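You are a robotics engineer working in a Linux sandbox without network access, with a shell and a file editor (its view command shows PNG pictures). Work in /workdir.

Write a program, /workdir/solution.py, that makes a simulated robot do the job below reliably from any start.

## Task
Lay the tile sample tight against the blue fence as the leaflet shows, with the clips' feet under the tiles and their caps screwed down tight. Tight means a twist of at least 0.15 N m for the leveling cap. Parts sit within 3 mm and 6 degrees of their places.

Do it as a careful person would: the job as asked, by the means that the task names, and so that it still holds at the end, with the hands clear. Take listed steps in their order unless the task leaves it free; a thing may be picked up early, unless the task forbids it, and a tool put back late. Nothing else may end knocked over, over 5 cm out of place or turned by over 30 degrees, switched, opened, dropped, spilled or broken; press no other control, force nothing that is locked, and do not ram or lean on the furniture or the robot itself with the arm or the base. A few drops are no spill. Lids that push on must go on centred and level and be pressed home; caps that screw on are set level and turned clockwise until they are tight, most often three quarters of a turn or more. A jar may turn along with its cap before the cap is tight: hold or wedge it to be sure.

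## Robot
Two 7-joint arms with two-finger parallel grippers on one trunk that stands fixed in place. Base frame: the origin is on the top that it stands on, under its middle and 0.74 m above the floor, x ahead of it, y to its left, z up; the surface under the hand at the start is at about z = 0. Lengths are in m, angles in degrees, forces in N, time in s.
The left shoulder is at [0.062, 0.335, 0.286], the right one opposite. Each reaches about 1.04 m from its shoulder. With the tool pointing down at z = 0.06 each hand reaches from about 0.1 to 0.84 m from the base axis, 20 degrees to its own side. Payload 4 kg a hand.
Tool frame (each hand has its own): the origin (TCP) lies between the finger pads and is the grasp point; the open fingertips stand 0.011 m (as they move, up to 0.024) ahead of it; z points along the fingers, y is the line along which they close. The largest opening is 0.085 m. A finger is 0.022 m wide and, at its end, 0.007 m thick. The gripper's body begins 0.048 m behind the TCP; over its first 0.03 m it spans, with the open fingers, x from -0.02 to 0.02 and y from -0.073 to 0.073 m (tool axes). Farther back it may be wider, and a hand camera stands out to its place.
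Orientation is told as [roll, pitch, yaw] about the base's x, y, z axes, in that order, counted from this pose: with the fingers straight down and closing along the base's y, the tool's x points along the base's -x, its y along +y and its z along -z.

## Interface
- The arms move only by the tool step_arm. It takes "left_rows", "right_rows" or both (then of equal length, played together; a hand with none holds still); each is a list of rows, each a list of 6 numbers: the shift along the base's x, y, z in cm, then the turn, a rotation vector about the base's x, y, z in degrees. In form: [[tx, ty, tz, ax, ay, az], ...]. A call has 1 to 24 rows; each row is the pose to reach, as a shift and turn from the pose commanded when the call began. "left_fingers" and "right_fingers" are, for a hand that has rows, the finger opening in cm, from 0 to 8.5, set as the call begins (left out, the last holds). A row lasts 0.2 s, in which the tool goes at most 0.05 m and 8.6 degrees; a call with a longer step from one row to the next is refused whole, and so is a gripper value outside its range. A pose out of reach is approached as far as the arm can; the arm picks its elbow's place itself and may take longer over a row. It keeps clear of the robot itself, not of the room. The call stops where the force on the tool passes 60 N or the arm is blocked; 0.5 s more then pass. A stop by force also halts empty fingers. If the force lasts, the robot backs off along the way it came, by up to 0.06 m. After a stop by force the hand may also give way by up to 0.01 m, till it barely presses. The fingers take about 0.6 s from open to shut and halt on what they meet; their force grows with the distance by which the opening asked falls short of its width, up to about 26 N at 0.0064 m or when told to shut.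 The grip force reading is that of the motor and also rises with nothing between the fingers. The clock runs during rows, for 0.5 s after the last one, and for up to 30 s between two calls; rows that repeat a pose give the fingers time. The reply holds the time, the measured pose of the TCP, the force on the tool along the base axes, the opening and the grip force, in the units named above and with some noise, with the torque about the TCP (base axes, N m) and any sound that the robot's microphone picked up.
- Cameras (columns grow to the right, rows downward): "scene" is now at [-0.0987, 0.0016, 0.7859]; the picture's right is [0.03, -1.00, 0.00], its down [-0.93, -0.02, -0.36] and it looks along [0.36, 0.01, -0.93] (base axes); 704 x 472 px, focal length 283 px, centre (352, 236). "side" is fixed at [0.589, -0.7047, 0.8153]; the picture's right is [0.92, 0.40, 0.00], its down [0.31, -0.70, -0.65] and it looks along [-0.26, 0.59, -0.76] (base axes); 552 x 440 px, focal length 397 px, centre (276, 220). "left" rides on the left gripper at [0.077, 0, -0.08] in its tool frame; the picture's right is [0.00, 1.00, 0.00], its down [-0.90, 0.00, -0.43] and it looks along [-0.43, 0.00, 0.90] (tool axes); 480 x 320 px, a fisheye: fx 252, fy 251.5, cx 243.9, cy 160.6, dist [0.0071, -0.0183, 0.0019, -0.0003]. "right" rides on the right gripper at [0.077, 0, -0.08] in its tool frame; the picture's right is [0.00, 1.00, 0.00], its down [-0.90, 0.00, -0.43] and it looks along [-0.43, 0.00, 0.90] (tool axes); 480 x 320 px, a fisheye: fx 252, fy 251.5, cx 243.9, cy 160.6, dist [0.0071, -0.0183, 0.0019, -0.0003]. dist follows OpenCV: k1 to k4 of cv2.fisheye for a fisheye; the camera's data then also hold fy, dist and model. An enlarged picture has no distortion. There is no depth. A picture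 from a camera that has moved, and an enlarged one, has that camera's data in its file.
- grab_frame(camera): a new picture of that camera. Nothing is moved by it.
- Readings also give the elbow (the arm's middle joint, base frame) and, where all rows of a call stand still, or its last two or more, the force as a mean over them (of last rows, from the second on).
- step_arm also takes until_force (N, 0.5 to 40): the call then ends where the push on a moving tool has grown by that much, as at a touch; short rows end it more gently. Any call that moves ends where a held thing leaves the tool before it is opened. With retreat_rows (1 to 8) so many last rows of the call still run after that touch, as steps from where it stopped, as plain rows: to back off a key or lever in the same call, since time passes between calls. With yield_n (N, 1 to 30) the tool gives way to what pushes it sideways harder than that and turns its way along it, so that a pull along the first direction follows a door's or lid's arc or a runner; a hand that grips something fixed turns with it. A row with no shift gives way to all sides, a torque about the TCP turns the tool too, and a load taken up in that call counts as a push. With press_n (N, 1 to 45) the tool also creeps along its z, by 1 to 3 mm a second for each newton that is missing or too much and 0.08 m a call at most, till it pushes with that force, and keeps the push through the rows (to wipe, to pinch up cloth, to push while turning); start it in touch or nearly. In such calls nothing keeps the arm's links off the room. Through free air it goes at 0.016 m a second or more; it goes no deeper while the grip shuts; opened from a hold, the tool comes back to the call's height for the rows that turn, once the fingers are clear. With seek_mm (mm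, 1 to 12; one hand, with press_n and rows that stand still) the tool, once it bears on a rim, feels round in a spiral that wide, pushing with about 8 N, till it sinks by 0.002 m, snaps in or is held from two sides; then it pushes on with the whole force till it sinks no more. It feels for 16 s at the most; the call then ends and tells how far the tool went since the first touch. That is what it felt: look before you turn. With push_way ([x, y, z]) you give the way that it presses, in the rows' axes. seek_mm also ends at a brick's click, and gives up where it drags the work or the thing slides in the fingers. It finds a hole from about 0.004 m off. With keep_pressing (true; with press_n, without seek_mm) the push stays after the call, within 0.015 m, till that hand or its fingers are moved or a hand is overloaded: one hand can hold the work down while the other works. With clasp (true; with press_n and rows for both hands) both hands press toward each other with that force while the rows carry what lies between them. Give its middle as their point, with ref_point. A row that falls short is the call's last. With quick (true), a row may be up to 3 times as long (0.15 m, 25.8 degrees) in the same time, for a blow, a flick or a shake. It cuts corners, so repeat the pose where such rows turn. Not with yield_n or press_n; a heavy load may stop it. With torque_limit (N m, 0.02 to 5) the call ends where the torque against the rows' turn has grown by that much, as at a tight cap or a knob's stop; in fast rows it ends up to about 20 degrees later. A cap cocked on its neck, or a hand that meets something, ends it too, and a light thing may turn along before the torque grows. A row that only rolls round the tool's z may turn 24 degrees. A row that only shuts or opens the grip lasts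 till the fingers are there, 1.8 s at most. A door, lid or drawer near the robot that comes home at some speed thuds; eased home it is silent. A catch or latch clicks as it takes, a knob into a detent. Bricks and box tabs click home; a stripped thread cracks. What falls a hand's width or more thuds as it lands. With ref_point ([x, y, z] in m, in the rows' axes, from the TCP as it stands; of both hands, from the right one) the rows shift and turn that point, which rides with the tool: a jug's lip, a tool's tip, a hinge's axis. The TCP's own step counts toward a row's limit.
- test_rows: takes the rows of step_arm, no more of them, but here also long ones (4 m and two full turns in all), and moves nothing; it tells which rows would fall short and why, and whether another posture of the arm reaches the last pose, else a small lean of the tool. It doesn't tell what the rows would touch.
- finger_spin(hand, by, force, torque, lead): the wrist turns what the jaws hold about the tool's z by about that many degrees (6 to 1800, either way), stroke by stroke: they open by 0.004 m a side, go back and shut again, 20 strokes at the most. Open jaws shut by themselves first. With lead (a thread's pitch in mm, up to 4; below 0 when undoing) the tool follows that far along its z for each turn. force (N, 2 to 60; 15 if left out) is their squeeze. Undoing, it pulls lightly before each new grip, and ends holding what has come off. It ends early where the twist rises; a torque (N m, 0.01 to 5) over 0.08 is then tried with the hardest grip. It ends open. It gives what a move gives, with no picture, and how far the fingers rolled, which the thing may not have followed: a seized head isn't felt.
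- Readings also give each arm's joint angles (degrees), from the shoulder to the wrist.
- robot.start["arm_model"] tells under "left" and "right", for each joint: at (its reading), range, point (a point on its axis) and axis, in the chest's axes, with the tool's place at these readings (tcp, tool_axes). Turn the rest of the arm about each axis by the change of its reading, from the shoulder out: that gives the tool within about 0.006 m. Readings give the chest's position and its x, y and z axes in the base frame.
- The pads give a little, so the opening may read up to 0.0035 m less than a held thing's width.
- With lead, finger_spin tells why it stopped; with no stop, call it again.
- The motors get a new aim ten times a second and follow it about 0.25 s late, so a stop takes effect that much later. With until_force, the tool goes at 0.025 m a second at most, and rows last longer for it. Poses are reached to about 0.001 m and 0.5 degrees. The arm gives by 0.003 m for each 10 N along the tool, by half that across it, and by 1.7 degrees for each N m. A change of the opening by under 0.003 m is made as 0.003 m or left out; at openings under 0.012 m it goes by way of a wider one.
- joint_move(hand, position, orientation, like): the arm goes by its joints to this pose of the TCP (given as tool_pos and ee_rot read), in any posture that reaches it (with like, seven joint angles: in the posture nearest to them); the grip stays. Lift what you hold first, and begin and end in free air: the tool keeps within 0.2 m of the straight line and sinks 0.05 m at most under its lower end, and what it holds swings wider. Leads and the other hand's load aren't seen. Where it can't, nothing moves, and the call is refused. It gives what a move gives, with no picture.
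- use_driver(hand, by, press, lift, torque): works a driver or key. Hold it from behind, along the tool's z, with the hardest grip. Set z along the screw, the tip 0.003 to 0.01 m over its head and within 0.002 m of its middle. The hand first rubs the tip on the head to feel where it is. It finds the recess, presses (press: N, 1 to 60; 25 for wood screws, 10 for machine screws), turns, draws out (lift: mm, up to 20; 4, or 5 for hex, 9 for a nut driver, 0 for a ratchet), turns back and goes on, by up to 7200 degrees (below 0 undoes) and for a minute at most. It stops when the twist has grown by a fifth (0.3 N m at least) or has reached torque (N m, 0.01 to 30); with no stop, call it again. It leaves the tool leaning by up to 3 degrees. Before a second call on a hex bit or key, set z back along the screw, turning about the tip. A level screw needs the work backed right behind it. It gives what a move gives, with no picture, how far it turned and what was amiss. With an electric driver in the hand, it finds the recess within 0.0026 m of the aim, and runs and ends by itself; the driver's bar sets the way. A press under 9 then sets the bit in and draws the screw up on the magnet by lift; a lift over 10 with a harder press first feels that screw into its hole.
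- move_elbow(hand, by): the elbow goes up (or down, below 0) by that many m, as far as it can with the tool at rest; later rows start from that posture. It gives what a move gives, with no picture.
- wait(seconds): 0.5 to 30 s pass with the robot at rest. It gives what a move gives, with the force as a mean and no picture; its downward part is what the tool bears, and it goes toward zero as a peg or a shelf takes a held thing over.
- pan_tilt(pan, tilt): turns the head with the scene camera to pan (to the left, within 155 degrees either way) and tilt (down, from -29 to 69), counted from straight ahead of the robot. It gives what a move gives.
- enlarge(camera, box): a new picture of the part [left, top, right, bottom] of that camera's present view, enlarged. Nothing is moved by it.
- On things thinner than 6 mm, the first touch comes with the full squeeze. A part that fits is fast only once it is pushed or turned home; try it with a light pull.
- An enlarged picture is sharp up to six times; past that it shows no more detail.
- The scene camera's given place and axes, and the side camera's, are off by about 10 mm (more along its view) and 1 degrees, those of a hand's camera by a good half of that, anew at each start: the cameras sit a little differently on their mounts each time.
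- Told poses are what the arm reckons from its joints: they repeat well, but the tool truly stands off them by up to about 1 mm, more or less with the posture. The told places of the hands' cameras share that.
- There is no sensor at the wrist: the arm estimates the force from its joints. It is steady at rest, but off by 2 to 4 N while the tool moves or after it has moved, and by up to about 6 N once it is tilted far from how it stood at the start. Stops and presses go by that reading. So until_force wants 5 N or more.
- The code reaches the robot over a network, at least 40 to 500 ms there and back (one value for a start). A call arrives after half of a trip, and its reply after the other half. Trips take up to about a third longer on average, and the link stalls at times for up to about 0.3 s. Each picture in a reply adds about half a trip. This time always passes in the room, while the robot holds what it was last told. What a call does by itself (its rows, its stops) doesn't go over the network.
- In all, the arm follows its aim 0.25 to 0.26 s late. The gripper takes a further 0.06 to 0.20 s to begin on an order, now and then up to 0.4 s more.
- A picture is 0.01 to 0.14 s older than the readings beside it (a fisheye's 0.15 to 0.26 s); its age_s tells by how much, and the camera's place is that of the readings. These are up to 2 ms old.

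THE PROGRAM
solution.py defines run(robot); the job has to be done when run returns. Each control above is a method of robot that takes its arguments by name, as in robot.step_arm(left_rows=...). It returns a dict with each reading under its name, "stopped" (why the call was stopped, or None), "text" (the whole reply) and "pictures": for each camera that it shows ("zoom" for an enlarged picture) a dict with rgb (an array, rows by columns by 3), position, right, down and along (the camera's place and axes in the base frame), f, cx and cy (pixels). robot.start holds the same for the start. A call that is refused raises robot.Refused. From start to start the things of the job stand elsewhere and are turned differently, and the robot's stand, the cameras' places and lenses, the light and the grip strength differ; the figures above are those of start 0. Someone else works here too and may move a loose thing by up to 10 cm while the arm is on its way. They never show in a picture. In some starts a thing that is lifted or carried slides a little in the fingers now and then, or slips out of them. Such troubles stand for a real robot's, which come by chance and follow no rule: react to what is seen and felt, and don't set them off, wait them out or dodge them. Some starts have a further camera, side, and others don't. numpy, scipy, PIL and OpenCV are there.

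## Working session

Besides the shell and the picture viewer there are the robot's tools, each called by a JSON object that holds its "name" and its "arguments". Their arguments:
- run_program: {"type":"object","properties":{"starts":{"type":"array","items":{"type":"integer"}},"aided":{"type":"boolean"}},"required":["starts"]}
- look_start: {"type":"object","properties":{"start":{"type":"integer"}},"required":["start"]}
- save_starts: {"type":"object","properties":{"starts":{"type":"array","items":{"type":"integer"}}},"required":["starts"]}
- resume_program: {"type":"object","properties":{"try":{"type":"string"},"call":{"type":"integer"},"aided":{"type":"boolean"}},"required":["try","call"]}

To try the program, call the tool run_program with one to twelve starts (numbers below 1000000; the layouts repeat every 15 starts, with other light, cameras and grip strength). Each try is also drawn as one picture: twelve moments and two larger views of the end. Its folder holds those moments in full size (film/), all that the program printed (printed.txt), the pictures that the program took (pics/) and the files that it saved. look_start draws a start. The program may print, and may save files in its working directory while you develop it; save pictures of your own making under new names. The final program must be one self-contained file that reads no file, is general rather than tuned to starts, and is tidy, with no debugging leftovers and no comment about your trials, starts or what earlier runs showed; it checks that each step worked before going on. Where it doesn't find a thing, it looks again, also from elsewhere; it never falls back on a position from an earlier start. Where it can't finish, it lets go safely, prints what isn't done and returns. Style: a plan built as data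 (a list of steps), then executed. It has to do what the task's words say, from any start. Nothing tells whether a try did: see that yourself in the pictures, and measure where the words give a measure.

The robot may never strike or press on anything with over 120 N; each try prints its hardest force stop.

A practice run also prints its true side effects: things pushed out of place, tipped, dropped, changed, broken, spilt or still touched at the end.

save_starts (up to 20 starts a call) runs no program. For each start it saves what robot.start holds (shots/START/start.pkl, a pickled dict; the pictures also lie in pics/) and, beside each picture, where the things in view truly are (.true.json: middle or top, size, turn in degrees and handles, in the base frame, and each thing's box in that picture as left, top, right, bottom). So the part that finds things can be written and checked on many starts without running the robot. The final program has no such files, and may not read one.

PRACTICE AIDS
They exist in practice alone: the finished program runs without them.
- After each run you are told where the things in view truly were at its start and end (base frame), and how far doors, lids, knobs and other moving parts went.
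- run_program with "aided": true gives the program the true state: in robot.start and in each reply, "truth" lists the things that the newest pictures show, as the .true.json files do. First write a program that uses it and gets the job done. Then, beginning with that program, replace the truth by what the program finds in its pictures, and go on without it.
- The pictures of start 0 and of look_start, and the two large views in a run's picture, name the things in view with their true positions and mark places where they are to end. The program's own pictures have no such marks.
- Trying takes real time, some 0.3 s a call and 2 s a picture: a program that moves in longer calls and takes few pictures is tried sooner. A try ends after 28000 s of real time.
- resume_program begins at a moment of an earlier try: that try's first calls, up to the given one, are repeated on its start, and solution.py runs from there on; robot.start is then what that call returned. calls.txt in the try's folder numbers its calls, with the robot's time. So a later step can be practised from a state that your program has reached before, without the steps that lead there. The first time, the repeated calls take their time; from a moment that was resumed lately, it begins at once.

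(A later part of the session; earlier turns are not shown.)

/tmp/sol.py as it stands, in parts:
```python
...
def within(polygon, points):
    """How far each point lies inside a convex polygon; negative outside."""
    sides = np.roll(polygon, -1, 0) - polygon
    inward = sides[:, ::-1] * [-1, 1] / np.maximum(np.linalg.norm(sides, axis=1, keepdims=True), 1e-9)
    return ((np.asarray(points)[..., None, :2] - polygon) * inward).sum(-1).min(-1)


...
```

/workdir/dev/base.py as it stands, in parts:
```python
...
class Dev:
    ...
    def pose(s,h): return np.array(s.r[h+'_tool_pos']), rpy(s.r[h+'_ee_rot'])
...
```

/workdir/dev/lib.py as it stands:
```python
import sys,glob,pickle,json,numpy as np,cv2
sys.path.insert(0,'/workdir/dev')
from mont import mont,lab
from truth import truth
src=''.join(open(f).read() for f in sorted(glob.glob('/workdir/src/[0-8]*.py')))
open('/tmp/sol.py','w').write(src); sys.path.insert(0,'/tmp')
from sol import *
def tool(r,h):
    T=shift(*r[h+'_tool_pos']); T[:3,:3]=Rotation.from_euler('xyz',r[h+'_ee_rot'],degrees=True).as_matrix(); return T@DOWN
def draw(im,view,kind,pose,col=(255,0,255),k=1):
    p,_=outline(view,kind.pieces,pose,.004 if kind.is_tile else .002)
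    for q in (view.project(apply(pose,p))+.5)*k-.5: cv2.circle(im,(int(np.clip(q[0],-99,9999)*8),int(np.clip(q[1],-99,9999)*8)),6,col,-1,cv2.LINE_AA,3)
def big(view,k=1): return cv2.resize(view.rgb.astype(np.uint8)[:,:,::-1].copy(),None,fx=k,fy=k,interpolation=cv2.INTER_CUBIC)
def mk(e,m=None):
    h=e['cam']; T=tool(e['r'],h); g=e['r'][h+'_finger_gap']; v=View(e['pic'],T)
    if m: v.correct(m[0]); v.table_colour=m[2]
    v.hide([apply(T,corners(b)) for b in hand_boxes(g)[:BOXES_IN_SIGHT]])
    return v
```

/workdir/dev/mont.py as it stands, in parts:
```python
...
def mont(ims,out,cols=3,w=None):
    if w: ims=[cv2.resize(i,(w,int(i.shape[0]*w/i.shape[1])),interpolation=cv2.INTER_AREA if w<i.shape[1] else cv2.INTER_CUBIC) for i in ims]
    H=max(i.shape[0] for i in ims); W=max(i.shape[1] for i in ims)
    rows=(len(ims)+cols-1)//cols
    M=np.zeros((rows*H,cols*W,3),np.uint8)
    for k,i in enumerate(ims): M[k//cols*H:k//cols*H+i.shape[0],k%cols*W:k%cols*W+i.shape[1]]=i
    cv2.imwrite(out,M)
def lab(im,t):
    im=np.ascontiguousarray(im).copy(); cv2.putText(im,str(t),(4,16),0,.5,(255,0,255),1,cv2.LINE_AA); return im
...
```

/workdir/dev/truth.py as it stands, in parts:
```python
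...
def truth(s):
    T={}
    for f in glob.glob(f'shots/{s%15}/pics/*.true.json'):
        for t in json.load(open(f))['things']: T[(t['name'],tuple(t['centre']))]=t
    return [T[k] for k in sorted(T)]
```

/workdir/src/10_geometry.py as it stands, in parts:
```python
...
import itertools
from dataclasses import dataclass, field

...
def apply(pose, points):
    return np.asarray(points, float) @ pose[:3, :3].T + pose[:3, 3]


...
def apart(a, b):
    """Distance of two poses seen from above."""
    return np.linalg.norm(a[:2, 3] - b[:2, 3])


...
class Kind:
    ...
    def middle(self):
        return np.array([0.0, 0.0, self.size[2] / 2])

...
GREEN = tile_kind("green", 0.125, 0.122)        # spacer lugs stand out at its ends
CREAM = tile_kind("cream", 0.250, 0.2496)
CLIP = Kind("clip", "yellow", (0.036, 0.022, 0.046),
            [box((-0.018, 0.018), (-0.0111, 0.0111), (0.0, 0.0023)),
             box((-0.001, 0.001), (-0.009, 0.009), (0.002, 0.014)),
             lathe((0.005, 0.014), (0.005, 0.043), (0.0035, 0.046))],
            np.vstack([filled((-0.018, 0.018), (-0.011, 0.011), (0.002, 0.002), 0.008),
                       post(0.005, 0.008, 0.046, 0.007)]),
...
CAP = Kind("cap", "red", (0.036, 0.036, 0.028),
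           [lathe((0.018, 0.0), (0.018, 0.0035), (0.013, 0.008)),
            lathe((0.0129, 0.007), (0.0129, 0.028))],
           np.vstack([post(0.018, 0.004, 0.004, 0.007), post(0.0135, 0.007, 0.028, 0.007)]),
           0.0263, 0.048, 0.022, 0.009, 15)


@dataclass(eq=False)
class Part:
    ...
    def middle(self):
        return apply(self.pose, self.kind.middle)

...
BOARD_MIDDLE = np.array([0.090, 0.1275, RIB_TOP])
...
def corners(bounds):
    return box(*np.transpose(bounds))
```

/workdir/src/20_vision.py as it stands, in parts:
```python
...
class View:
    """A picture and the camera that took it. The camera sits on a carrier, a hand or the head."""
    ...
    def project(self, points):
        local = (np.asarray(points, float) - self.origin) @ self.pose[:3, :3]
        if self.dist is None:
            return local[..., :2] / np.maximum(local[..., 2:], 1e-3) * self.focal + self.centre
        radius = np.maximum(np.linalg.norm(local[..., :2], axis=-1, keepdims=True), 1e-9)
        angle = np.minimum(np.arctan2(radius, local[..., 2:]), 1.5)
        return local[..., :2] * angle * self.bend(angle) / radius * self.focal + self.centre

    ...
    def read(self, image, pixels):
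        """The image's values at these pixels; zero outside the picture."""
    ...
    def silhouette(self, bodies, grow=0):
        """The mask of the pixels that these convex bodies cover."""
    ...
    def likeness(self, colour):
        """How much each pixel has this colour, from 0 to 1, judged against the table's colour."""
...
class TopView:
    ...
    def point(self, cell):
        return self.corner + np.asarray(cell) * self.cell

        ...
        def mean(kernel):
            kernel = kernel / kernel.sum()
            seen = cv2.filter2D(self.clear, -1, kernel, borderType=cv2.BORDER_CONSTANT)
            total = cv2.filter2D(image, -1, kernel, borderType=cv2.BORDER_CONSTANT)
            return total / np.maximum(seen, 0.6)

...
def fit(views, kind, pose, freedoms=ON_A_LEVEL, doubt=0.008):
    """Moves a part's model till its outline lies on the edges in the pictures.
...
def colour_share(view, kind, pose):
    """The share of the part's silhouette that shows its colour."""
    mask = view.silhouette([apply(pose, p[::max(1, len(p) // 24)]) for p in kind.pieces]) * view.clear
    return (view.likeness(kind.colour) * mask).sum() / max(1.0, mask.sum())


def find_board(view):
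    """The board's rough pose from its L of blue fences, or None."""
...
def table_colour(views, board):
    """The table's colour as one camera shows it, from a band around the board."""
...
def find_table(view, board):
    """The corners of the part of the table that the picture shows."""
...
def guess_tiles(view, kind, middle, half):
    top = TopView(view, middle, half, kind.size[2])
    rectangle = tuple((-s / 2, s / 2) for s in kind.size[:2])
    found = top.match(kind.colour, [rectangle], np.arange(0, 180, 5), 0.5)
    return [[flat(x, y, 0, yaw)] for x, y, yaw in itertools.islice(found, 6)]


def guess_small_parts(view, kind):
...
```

View /workdir/start0/pics/000_scene.png

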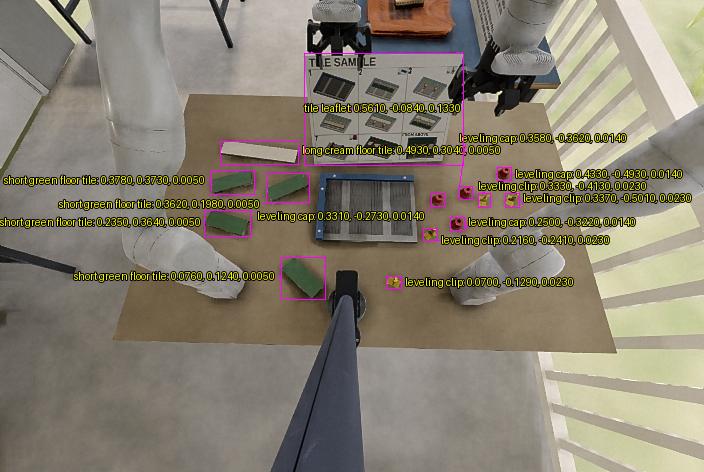

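```bash
cd /workdir && cat dev/truth.py dev/mont.py dev/t.py; cat shots/0/pics/000_scene.true.json | head -c 2500; ls runs/017_start0 runs/017_start0/*/ | head -40; cat solution.py | head -80
```

```text
import json,glob,numpy as np
def truth(s):
    T={}
    for f in glob.glob(f'shots/{s%15}/pics/*.true.json'):
        for t in json.load(open(f))['things']: T[(t['name'],tuple(t['centre']))]=t
    return [T[k] for k in sorted(T)]
import sys,cv2,numpy as np,pickle
def mont(ims,out,cols=3,w=None):
    if w: ims=[cv2.resize(i,(w,int(i.shape[0]*w/i.shape[1])),interpolation=cv2.INTER_AREA if w<i.shape[1] else cv2.INTER_CUBIC) for i in ims]
    H=max(i.shape[0] for i in ims); W=max(i.shape[1] for i in ims)
    rows=(len(ims)+cols-1)//cols
    M=np.zeros((rows*H,cols*W,3),np.uint8)
    for k,i in enumerate(ims): M[k//cols*H:k//cols*H+i.shape[0],k%cols*W:k%cols*W+i.shape[1]]=i
    cv2.imwrite(out,M)
def lab(im,t):
    im=np.ascontiguousarray(im).copy(); cv2.putText(im,str(t),(4,16),0,.5,(255,0,255),1,cv2.LINE_AA); return im
if __name__=='__main__':
    L=pickle.load(open(sys.argv[1],'rb'))
    idx=eval(sys.argv[2]) if len(sys.argv)>2 else range(len(L))
    mont([lab(L[i]['pic']['rgb'][:,:,::-1],f"{i} {L[i]['tag']}") for i in idx],'v/a.png',int(sys.argv[3]) if len(sys.argv)>3 else 3,int(sys.argv[4]) if len(sys.argv)>4 else None)
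from lib import *
for s in (1,6,10,13):
    d=pickle.load(open(f'shots/{s}/start.pkl','rb'))
    P=Posture('right',tool(d,'right')); print(P.joints.round(),d['right_joint angles'],P.elbows.round(3),d['right_elbow'])
P=Posture('left',tool(d,'left')); print(P.joints.round(),d['left_joint angles'])
print(Posture('right',shift(.2201,-.1707,.1503)@turn(z=140)@turn(y=-45.2)@DOWN).joints.round(),'[-8.1, 29.7, -14.9, 127.0, -27.6, 60.7, -25.3]')
for h in SIDES: print(Posture(h,parking_pose(h)).joints.round())
{"time_s": 0.0, "things": [{"name": "short green floor tile", "centre": [0.076, 0.124, 0.005], "size": [0.125, 0.05, 0.01], "yaw": -131.0, "tilt": 0, "foot_top_z": [0.0, 0.01], "box": [281, 257, 325, 299]}, {"name": "short green floor tile", "centre": [0.235, 0.364, 0.005], "size": [0.125, 0.05, 0.01], "yaw": -106.0, "tilt": 0, "foot_top_z": [0.0, 0.01], "box": [204, 210, 250, 236]}, {"name": "short green floor tile", "centre": [0.362, 0.198, 0.005], "size": [0.125, 0.05, 0.01], "yaw": -61.0, "tilt": 0, "foot_top_z": [0.0, 0.01], "box": [266, 173, 309, 202]}, {"name": "short green floor tile", "centre": [0.378, 0.373, 0.005], "size": [0.125, 0.05, 0.01], "yaw": -70.0, "tilt": 0, "foot_top_z": [0.0, 0.01], "box": [211, 170, 254, 194]}, {"name": "long cream floor tile", "centre": [0.493, 0.304, 0.005], "size": [0.25, 0.05, 0.01], "yaw": -97.0, "tilt": 0, "foot_top_z": [0.0, 0.01], "box": [220, 141, 298, 164]}, {"name": "leveling clip", "centre": [0.07, -0.129, 0.023], "size": [0.022, 0.036, 0.046], "yaw": 156.0, "tilt": 0, "foot_top_z": [0.0, 0.046], "box": [386, 276, 401, 288]}, {"name": "leveling clip", "centre": [0.216, -0.241, 0.023], "size": [0.022, 0.036, 0.046], "yaw": -148.0, "tilt": 0, "foot_top_z": [0.0, 0.046], "box": [423, 228, 437, 240]}, {"name": "leveling clip",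 "centre": [0.333, -0.413, 0.023], "size": [0.022, 0.036, 0.046], "yaw": -95.0, "tilt": 0, "foot_top_z": [0.0, 0.046], "box": [478, 193, 490, 207]}, {"name": "leveling clip", "centre": [0.337, -0.501, 0.023], "size": [0.022, 0.036, 0.046], "yaw": -113.0, "tilt": 0, "foot_top_z": [0.0, 0.046], "box": [505, 193, 519, 207]}, {"name": "leveling cap", "centre": [0.331, -0.273, 0.014], "size": [0.036, 0.034, 0.028], "yaw": -64.0, "tilt": 0, "foot_top_z": [0.0, 0.028], "box": [431, 193, 444, 206]}, {"name": "leveling cap", "centre": [0.25, -0.322, 0.014], "size": [0.036, 0.034, 0.028], "yaw": 96.0, "tilt": 0, "foot_top_z": [0.0, 0.028], "box": [450, 217, 464, 230]}, {"name": "leveling cap", "centre": [0.358, -0.362, 0.014], "size": [0.036, 0.034, 0.028], "yaw": -165.0, "tilt": 0, "foot_top_z": [0.0, 0.028], "box": [459, 186, 472, 199]}, {"name": "leveling cap", "centre": [0.433, -0.493, 0.014], "size": [0.036, 0.034, 0.028], "yaw": 101.0, "tilt": 0, "foot_top_z": [0.0, 0.028], "box": [497, 167, 511, 180]}, {"name": "tile leaflet", "centre": [0.561, -0.084, 0.133], "size": [0.42, 0.193, 0.265], "yaw": -86.0, "tilt": 0, "foot_top_z": [0.0, 0.265], "box": [304, 53, 463, 165]}]}runs/017_start0:
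calls.txt
film
film.png
log.pkl
pics
printed.txt
solution.py

runs/017_start0/film/:
00_0s.png
01_14s.png
02_30s.png
03_32s.png
04_34s.png
05_38s.png
06_43s.png
07_46s.png
08_63s.png
09_68s.png
10_74s.png
11_77s.png

runs/017_start0/pics/:
000_left.json
000_left.png
000_right.json
000_right.png
000_scene.json
000_scene.png
000_side.json
000_side.png
008_scene.json
008_scene.png
009_side.json
009_side.png
010_zoom.json
010_zoom.png
012_scene.json
012_scene.png
import numpy as np, cv2, pickle
from scipy.spatial.transform import Rotation as Rot
R0=np.diag([-1.,1,-1])
def Rz(a): return Rot.from_euler('z',a,degrees=True).as_matrix()
def rpy(r): return Rot.from_euler('xyz',r,degrees=True).as_matrix()@R0
class Dev:
    def __init__(s,robot):
        s.robot=robot; s.r=robot.start; s.log=[]
    def pose(s,h): return np.array(s.r[h+'_tool_pos']), rpy(s.r[h+'_ee_rot'])
    def step(s,h,rows,fingers=None,**kw):
        kw[h+'_rows']=[[float(x) for x in r] for r in rows]
        if fingers is not None: kw[h+'_fingers']=fingers*100
        s.r=s.robot.step_arm(**kw)
        if s.r['stopped']: print('  stopped:',s.r['stopped'])
        return s.r
    def move(s,h,p=None,R=None,fingers=None,v=0.04,w=8,**kw):
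        p0,Ra=s.pose(h)
        p=p0 if p is None else np.array(p,float); R=Ra if R is None else R
        rv=np.degrees(Rot.from_matrix(R@Ra.T).as_rotvec()); d=p-p0
        n=int(max(1,np.ceil(np.linalg.norm(d)/v),np.ceil(np.linalg.norm(rv)/w)))
        while n>0:
            m=min(n,24)
            r=s.step(h,[np.r_[d*100,rv]*(i+1)/n for i in range(m)],fingers,**kw)
            if r['stopped']: break
            d=d*(1-m/n); rv=rv*(1-m/n); n-=m
        return s.r
    def show(s,h,tag=''):
        r=s.r; print(tag,r['time_s'],r[h+'_tool_pos'],r[h+'_ee_rot'],'F',r[h+'_force'],'T',r[h+'_torque'],'gap',r[h+'_finger_gap'],r[h+'_finger_force'],'q',r[h+'_joint angles'])
    def snap(s,h,box=None,tag=''):
        z=s.robot.grab_frame(camera=h) if box is None else s.robot.enlarge(camera=h,box=[float(b) for b in box])
        pic=list(z['pictures'].values())[0]
        s.log.append(dict(tag=tag,cam=h,pic=pic,r={k:v for k,v in s.r.items() if k not in('pictures','text')},keys=list(z)))
        return pic
    def zoom_at(s,h,P,half,tag=''):
        p,R=s.pose(h); c=p+R@[0.077,0,-0.08]
        A=R@np.array([[0,1,0],[-.9026,0,-.4305],[-.4305,0,.9026]]).T
        v=A.T@(np.array(P)-c); r=np.hypot(v[0],v[1]); th=np.arctan2(r,v[2])
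        u=np.array([243.9,160.6])+252*th*v[:2]/max(r,1e-9)
        u=np.clip(u,[half*1.5,half],[480-half*1.5,320-half])
        return s.snap(h,[u[0]-half*1.5,u[1]-half,u[0]+half*1.5,u[1]+half],tag)
    def save(s,n='log.pkl'): pickle.dump(s.log,open(n,'wb'))
    def jm(s,h,p,o,like):
        s.r=s.robot.joint_move(hand=h,position=p,orientation=o,like=like)
    def still(s,h,n=2,fingers=None): return s.step(h,[[0]*6]*n,fingers)
    def fixed_zoom(s,cam,P,half,tag=''):
        c=s.robot.start['pictures'][cam]; d=np.array(P)-c['position']; z=d@c['along']
        u=np.array([d@c['right']/z*c['f']+c['cx'],d@c['down']/z*c['f']+c['cy']]); h=half*c['f']/z
        H,W=c['rgb'].shape[:2]
        return s.snap(cam,[max(0,u[0]-h),max(0,u[1]-h),min(W,u[0]+h),min(H,u[1]+h)],tag)
def B(u,v,z): return np.array([0.3878-v,0.0736-u,z])
import time
def run(robot):
    d=Dev(robot); t0=time.time()
    for h,s in (('left',1),('right',-1)):
        d.move(h,d.pose(h)[0]*[1,1,0]+[0,0,.42])
        d.jm(h,[.21,s*.59,.42],[0,0,0],[-60,10,0,90,0,80,120]); d.show(h,'park'); print(d.r[h+'_elbow'],time.time()-t0)
    for pan,tilt in ((0,68),(90,68),(-90,68),(0,40),(45,68),(-45,68)):
        d.r=robot.pan_tilt(pan=pan,tilt=tilt); p=d.snap('scene',None,f'{pan} {tilt}'); print(pan,tilt,d.r['head pan, tilt'],p['position'],time.time()-t0)
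        if abs(pan)!=45 and tilt==68: d.snap('side',None,f'{pan}'); d.fixed_zoom('side',[0,0,.1],.15,f'{pan}')
    d.r=robot.pan_tilt(pan=0,tilt=68)
    d.fixed_zoom('side',[.56,-.08,.13],.25,'leaflet')
    h='right'
    d.jm(h,[.10,-.22,.16],[0,-50,-50],[30,40,0,100,0,80,0]) if 0 else None
    d.jm(h,[.35,-.25,.40],[0,0,180],[10,10,0,90,0,80,0]); d.show(h,'jm'); 
    d.move(h,[.22,-.17,.15],rpy([0,0,140])@Rot.from_euler('y',0,degrees=True).as_matrix()); d.show(h,'mv')
    d.move(h,None,Rot.from_rotvec(np.radians(45)*np.array([.64,.77,0])).as_matrix()@d.pose(h)[1]); d.still(h); d.show(h,'tilt')
    for pan in (0,50,-40):
        d.r=robot.pan_tilt(pan=pan,tilt=68); d.snap(h,None,f'{pan}'); d.snap(h,[0,0,480,320],f'{pan}')
    d.r=robot.move_elbow(hand=h,by=.3); d.show(h,'elbow'); print(d.r['text'][-300:],time.time()-t0)
    d.save()
```

```bash
cd /workdir && cat > dev/t.py <<'EOF'
from lib import *
ims=[]
for s in range(15):
    d=pickle.load(open(f'shots/{s}/start.pkl','rb'))
    ims.append(lab(d['pictures']['scene']['rgb'][40:400,60:660,::-1],s))
mont(ims,'v/a.png',3,560)
EOF
python3 dev/t.py; cat runs/017_start0/calls.txt | head -20
```

```text
1 1.4 s step_arm
2 13.8 s joint_move
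3 15.0 s step_arm
4 30.2 s joint_move
5 31.4 s pan_tilt
6 31.6 s grab_frame
7 31.8 s grab_frame
8 32.0 s enlarge
9 34.3 s pan_tilt
10 34.4 s grab_frame
11 34.7 s grab_frame
12 34.9 s enlarge
13 38.2 s pan_tilt
14 38.4 s grab_frame
15 38.6 s grab_frame
16 38.8 s enlarge
17 41.1 s pan_tilt
18 41.2 s grab_frame
19 43.0 s pan_tilt
20 43.1 s grab_frame
```

View /workdir/v/a.png

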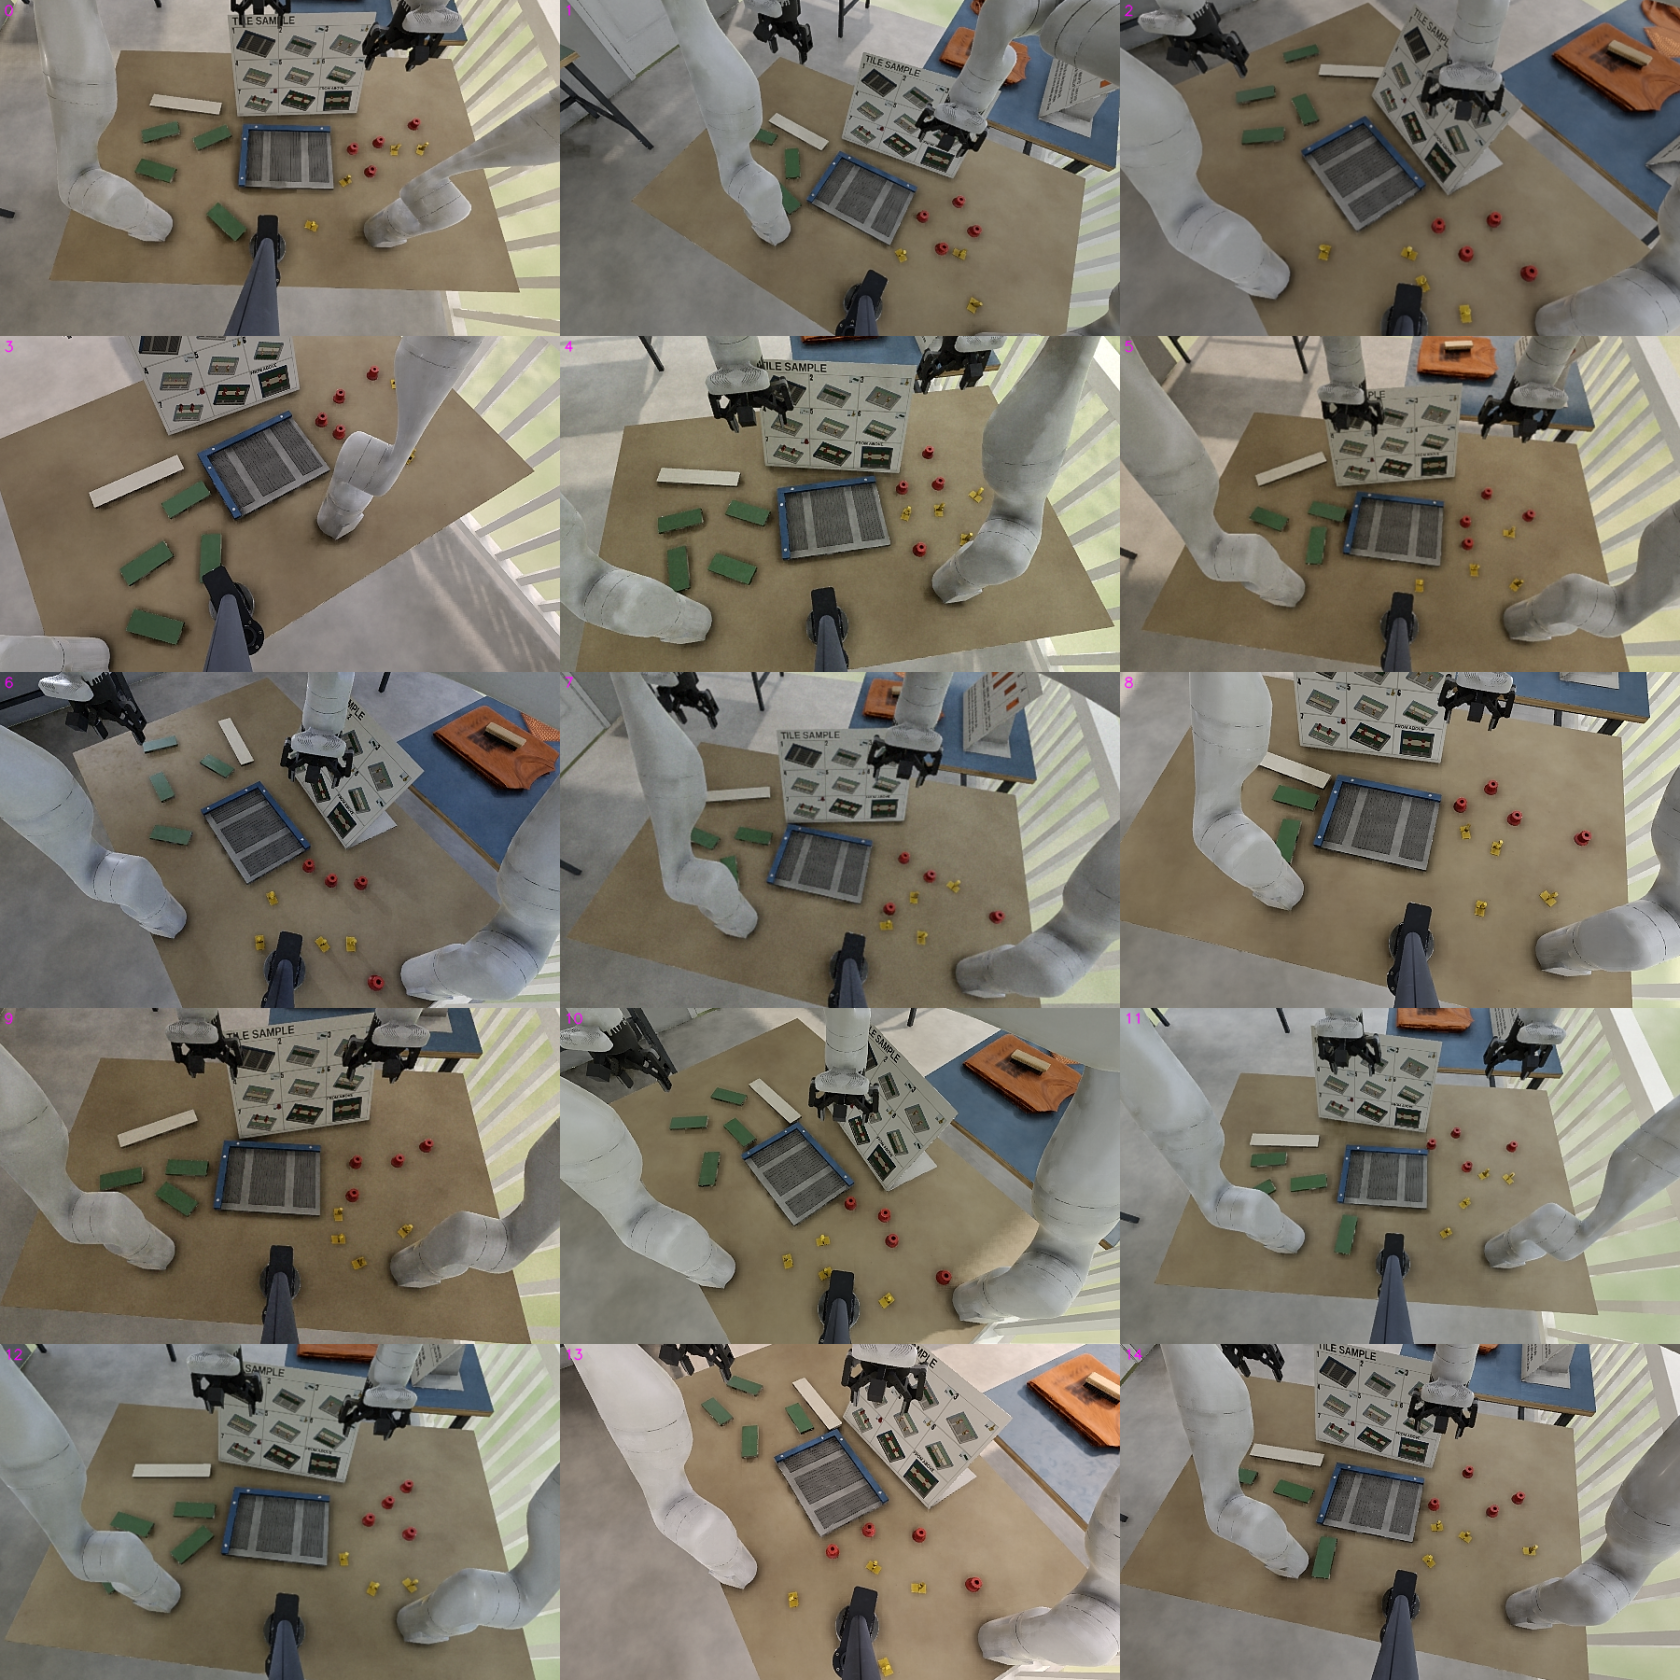

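```bash
cd /workdir && df -h . | tail -1 && cat >> src/20_vision.py <<'EOF'


def stands_on_table(view, part):
    """Whether the table shows around the part."""
    body = [apply(part.pose, corners(part.kind.bounds))]
    pixels = view.focal[0] / np.linalg.norm(part.middle - view.origin)      # to a metre
    ring = (view.silhouette(body, round(0.016 * pixels)) - view.silhouette(body, 1)) * view.clear
    return (view.likeness("table") * ring).sum() > 0.25 * ring.sum()


def is_gone(view, part):
    """Whether the bare table shows where the part was."""
    pixels = view.project(part.cloud)
    return (view.read(view.likeness("table") * view.clear, pixels) > 0.5).mean() > 0.7


def find_parts(view, middle, half, known):
    """The parts that stand on the table within `half` of a point."""
    parts = []
    for kind in KINDS:
        guesses = guess_tiles(view, kind, middle, half + 0.1) if kind.is_tile else guess_small_parts(view, kind)
        guesses += [[part.pose] for part in known if part.kind is kind]
        for poses in guesses:
            if (np.linalg.norm(poses[0][:2, 3] - middle[:2]) > half
                    or any(p.kind is kind and apart(p.pose, poses[0]) < 0.02 for p in parts)):
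                continue
            best = max((fit([view], kind, pose) for pose in poses), key=lambda f: f.agreement)
            part = Part(kind, best.pose)
            if best.good and colour_share(view, kind, best.pose) > 0.45 and stands_on_table(view, part):
                parts.append(part)
    return parts
EOF
python3 - <<'EOF'
import re
p='/workdir/src/10_geometry.py'; s=open(p).read()
s=s.replace('''           0.0263, 0.048, 0.022, 0.009, 15)
''','''           0.0263, 0.048, 0.022, 0.009, 15)
KINDS = (GREEN, CREAM, CLIP, CAP)
STEM = replace(CLIP, pieces=CLIP.pieces[2:])        # what shows of a clip between the tiles
''').replace("from dataclasses import dataclass, field","from dataclasses import dataclass, replace")
open(p,'w').write(s)
EOF
cat > dev/t.py <<'EOF'
from lib import *
import time
KN={'short green floor tile':GREEN,'long cream floor tile':CREAM,'leveling clip':CLIP,'leveling cap':CAP}
for s in range(15):
    d=pickle.load(open(f'shots/{s}/start.pkl','rb')); t0=time.time()
    v=View(d['pictures']['scene'],np.eye(4))
    b=find_board(v); v.table_colour=table_colour([v],b); v.maps={}
    b=find_board(v); tb=find_table(v,b); t1=time.time()
    ps=find_parts(v,apply(b,BOARD_MIDDLE),0.65,[])
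    T=[t for t in json.load(open(f'shots/{s}/pics/000_scene.true.json'))['things'] if t['name'] in KN]
    out=[]
    for p in ps:
        c=[np.linalg.norm(np.array(t['centre'][:2])-p.pose[:2,3]) for t in truth(s) if KN.get(t['name']) is p.kind]
        if min(c)>.05: out.append(('FALSE',p.kind.name,p.pose[:2,3].round(2),within(tb,p.middle).round(3)))
    for t in T:
        c=[np.linalg.norm(np.array(t['centre'][:2])-p.pose[:2,3]) for p in ps if KN[t['name']] is p.kind]
        if min(c,default=1)>.05: out.append(('miss',t['name'][-9:],t['centre'][:2]))
    print(s,len(ps),len(T),out,round(t1-t0,1),round(time.time()-t1,1))
EOF
python3 dev/t.py
```

```text
/dev/vda        252G  1.7G   80G   3% /
0 13 13 [] 4.9 3.6
1 10 13 [('FALSE', 'cream tile', array([0.59, 0.34]), np.float64(0.17)), ('miss', 'loor tile', [0.161, 0.369]), ('miss', 'loor tile', [0.168, 0.567]), ('miss', 'loor tile', [0.331, 0.593]), ('miss', 'ling clip', [0.079, -0.011])] 4.4 3.2
2 13 13 [] 4.2 3.5
3 9 13 [('miss', 'ling clip', [0.173, -0.45]), ('miss', 'ling clip', [0.191, -0.545]), ('miss', 'ling clip', [0.111, -0.615]), ('miss', 'ling clip', [0.342, -0.75])] 4.5 4.3
4 14 13 [('FALSE', 'cream tile', array([0.63, 0.1 ]), np.float64(0.132))] 4.2 3.6
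5 13 13 [('FALSE', 'cream tile', array([0.55, 0.3 ]), np.float64(0.211)), ('miss', 'loor tile', [0.125, 0.446])] 4.3 3.6
6 13 13 [] 4.3 3.4
7 12 13 [('FALSE', 'cream tile', array([0.58, 0.35]), np.float64(-0.017)), ('miss', 'loor tile', [0.191, 0.423]), ('miss', 'loor tile', [0.174, 0.581])] 3.9 3.5
8 11 13 [('miss', 'loor tile', [0.144, 0.498]), ('miss', 'loor tile', [0.316, 0.637])] 4.0 3.4
9 13 13 [('FALSE', 'cream tile', array([0.54, 0.14]), np.float64(0.198)), ('miss', 'loor tile', [0.127, 0.454])] 4.2 3.4
10 13 13 [] 4.1 3.3
11 12 13 [('miss', 'loor tile', [0.201, 0.476])] 3.8 3.8
12 12 13 [('FALSE', 'cream tile', array([0.64, 0.25]), np.float64(0.122)), ('miss', 'loor tile', [0.102, 0.5]), ('miss', 'ling clip', [0.117, -0.451])] 4.4 4.8
13 13 13 [] 5.6 5.0
14 12 13 [('FALSE', 'cream tile', array([0.64, 0.43]), np.float64(-0.108)), ('miss', 'loor tile', [0.127, 0.479]), ('miss', 'loor tile', [0.302, 0.607])] 5.7 4.7
```

```bash
cd /workdir && cat > dev/t.py <<'EOF'
from lib import *
import time
KN={'short green floor tile':GREEN,'long cream floor tile':CREAM,'leveling clip':CLIP,'leveling cap':CAP}
ims=[]
for s in (1,4,5,7,9,12):
    d=pickle.load(open(f'shots/{s}/start.pkl','rb')); t0=time.time()
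    v=View(d['pictures']['scene'],np.eye(4))
    b=find_board(v); v.table_colour=table_colour([v],b); v.maps={}
    ps=find_parts(v,apply(b,BOARD_MIDDLE),0.65,[])
    im=big(v,2)
    for p in ps:
        draw(im,v,p.kind,p.pose,k=2)
        if p.kind is CREAM:
            f=fit([v],p.kind,p.pose); print(s,p.pose[:2,3].round(2),round(f.agreement,2),round(f.in_sight,2),colour_share(v,p.kind,p.pose).round(2))
    ims.append(im[120:640,250:1100])
mont(ims,'v/a.png',2)
EOF
python3 dev/t.py
```

```text
1 [0.42 0.49] 1.0 1.0 0.95
1 [0.59 0.34] 0.65 1.0 0.8
4 [0.5  0.32] 1.0 1.0 0.92
4 [0.63 0.1 ] 0.66 1.0 0.72
5 [0.48 0.46] 0.95 1.0 0.94
5 [0.55 0.3 ] 0.63 1.0 0.8
7 [0.48 0.52] 0.88 1.0 0.92
7 [0.58 0.35] 0.62 1.0 0.84
9 [0.44 0.4 ] 1.0 1.0 0.92
9 [0.54 0.14] 0.64 1.0 0.8
12 [0.47 0.4 ] 0.99 1.0 0.95
12 [0.64 0.25] 0.64 1.0 0.78
```

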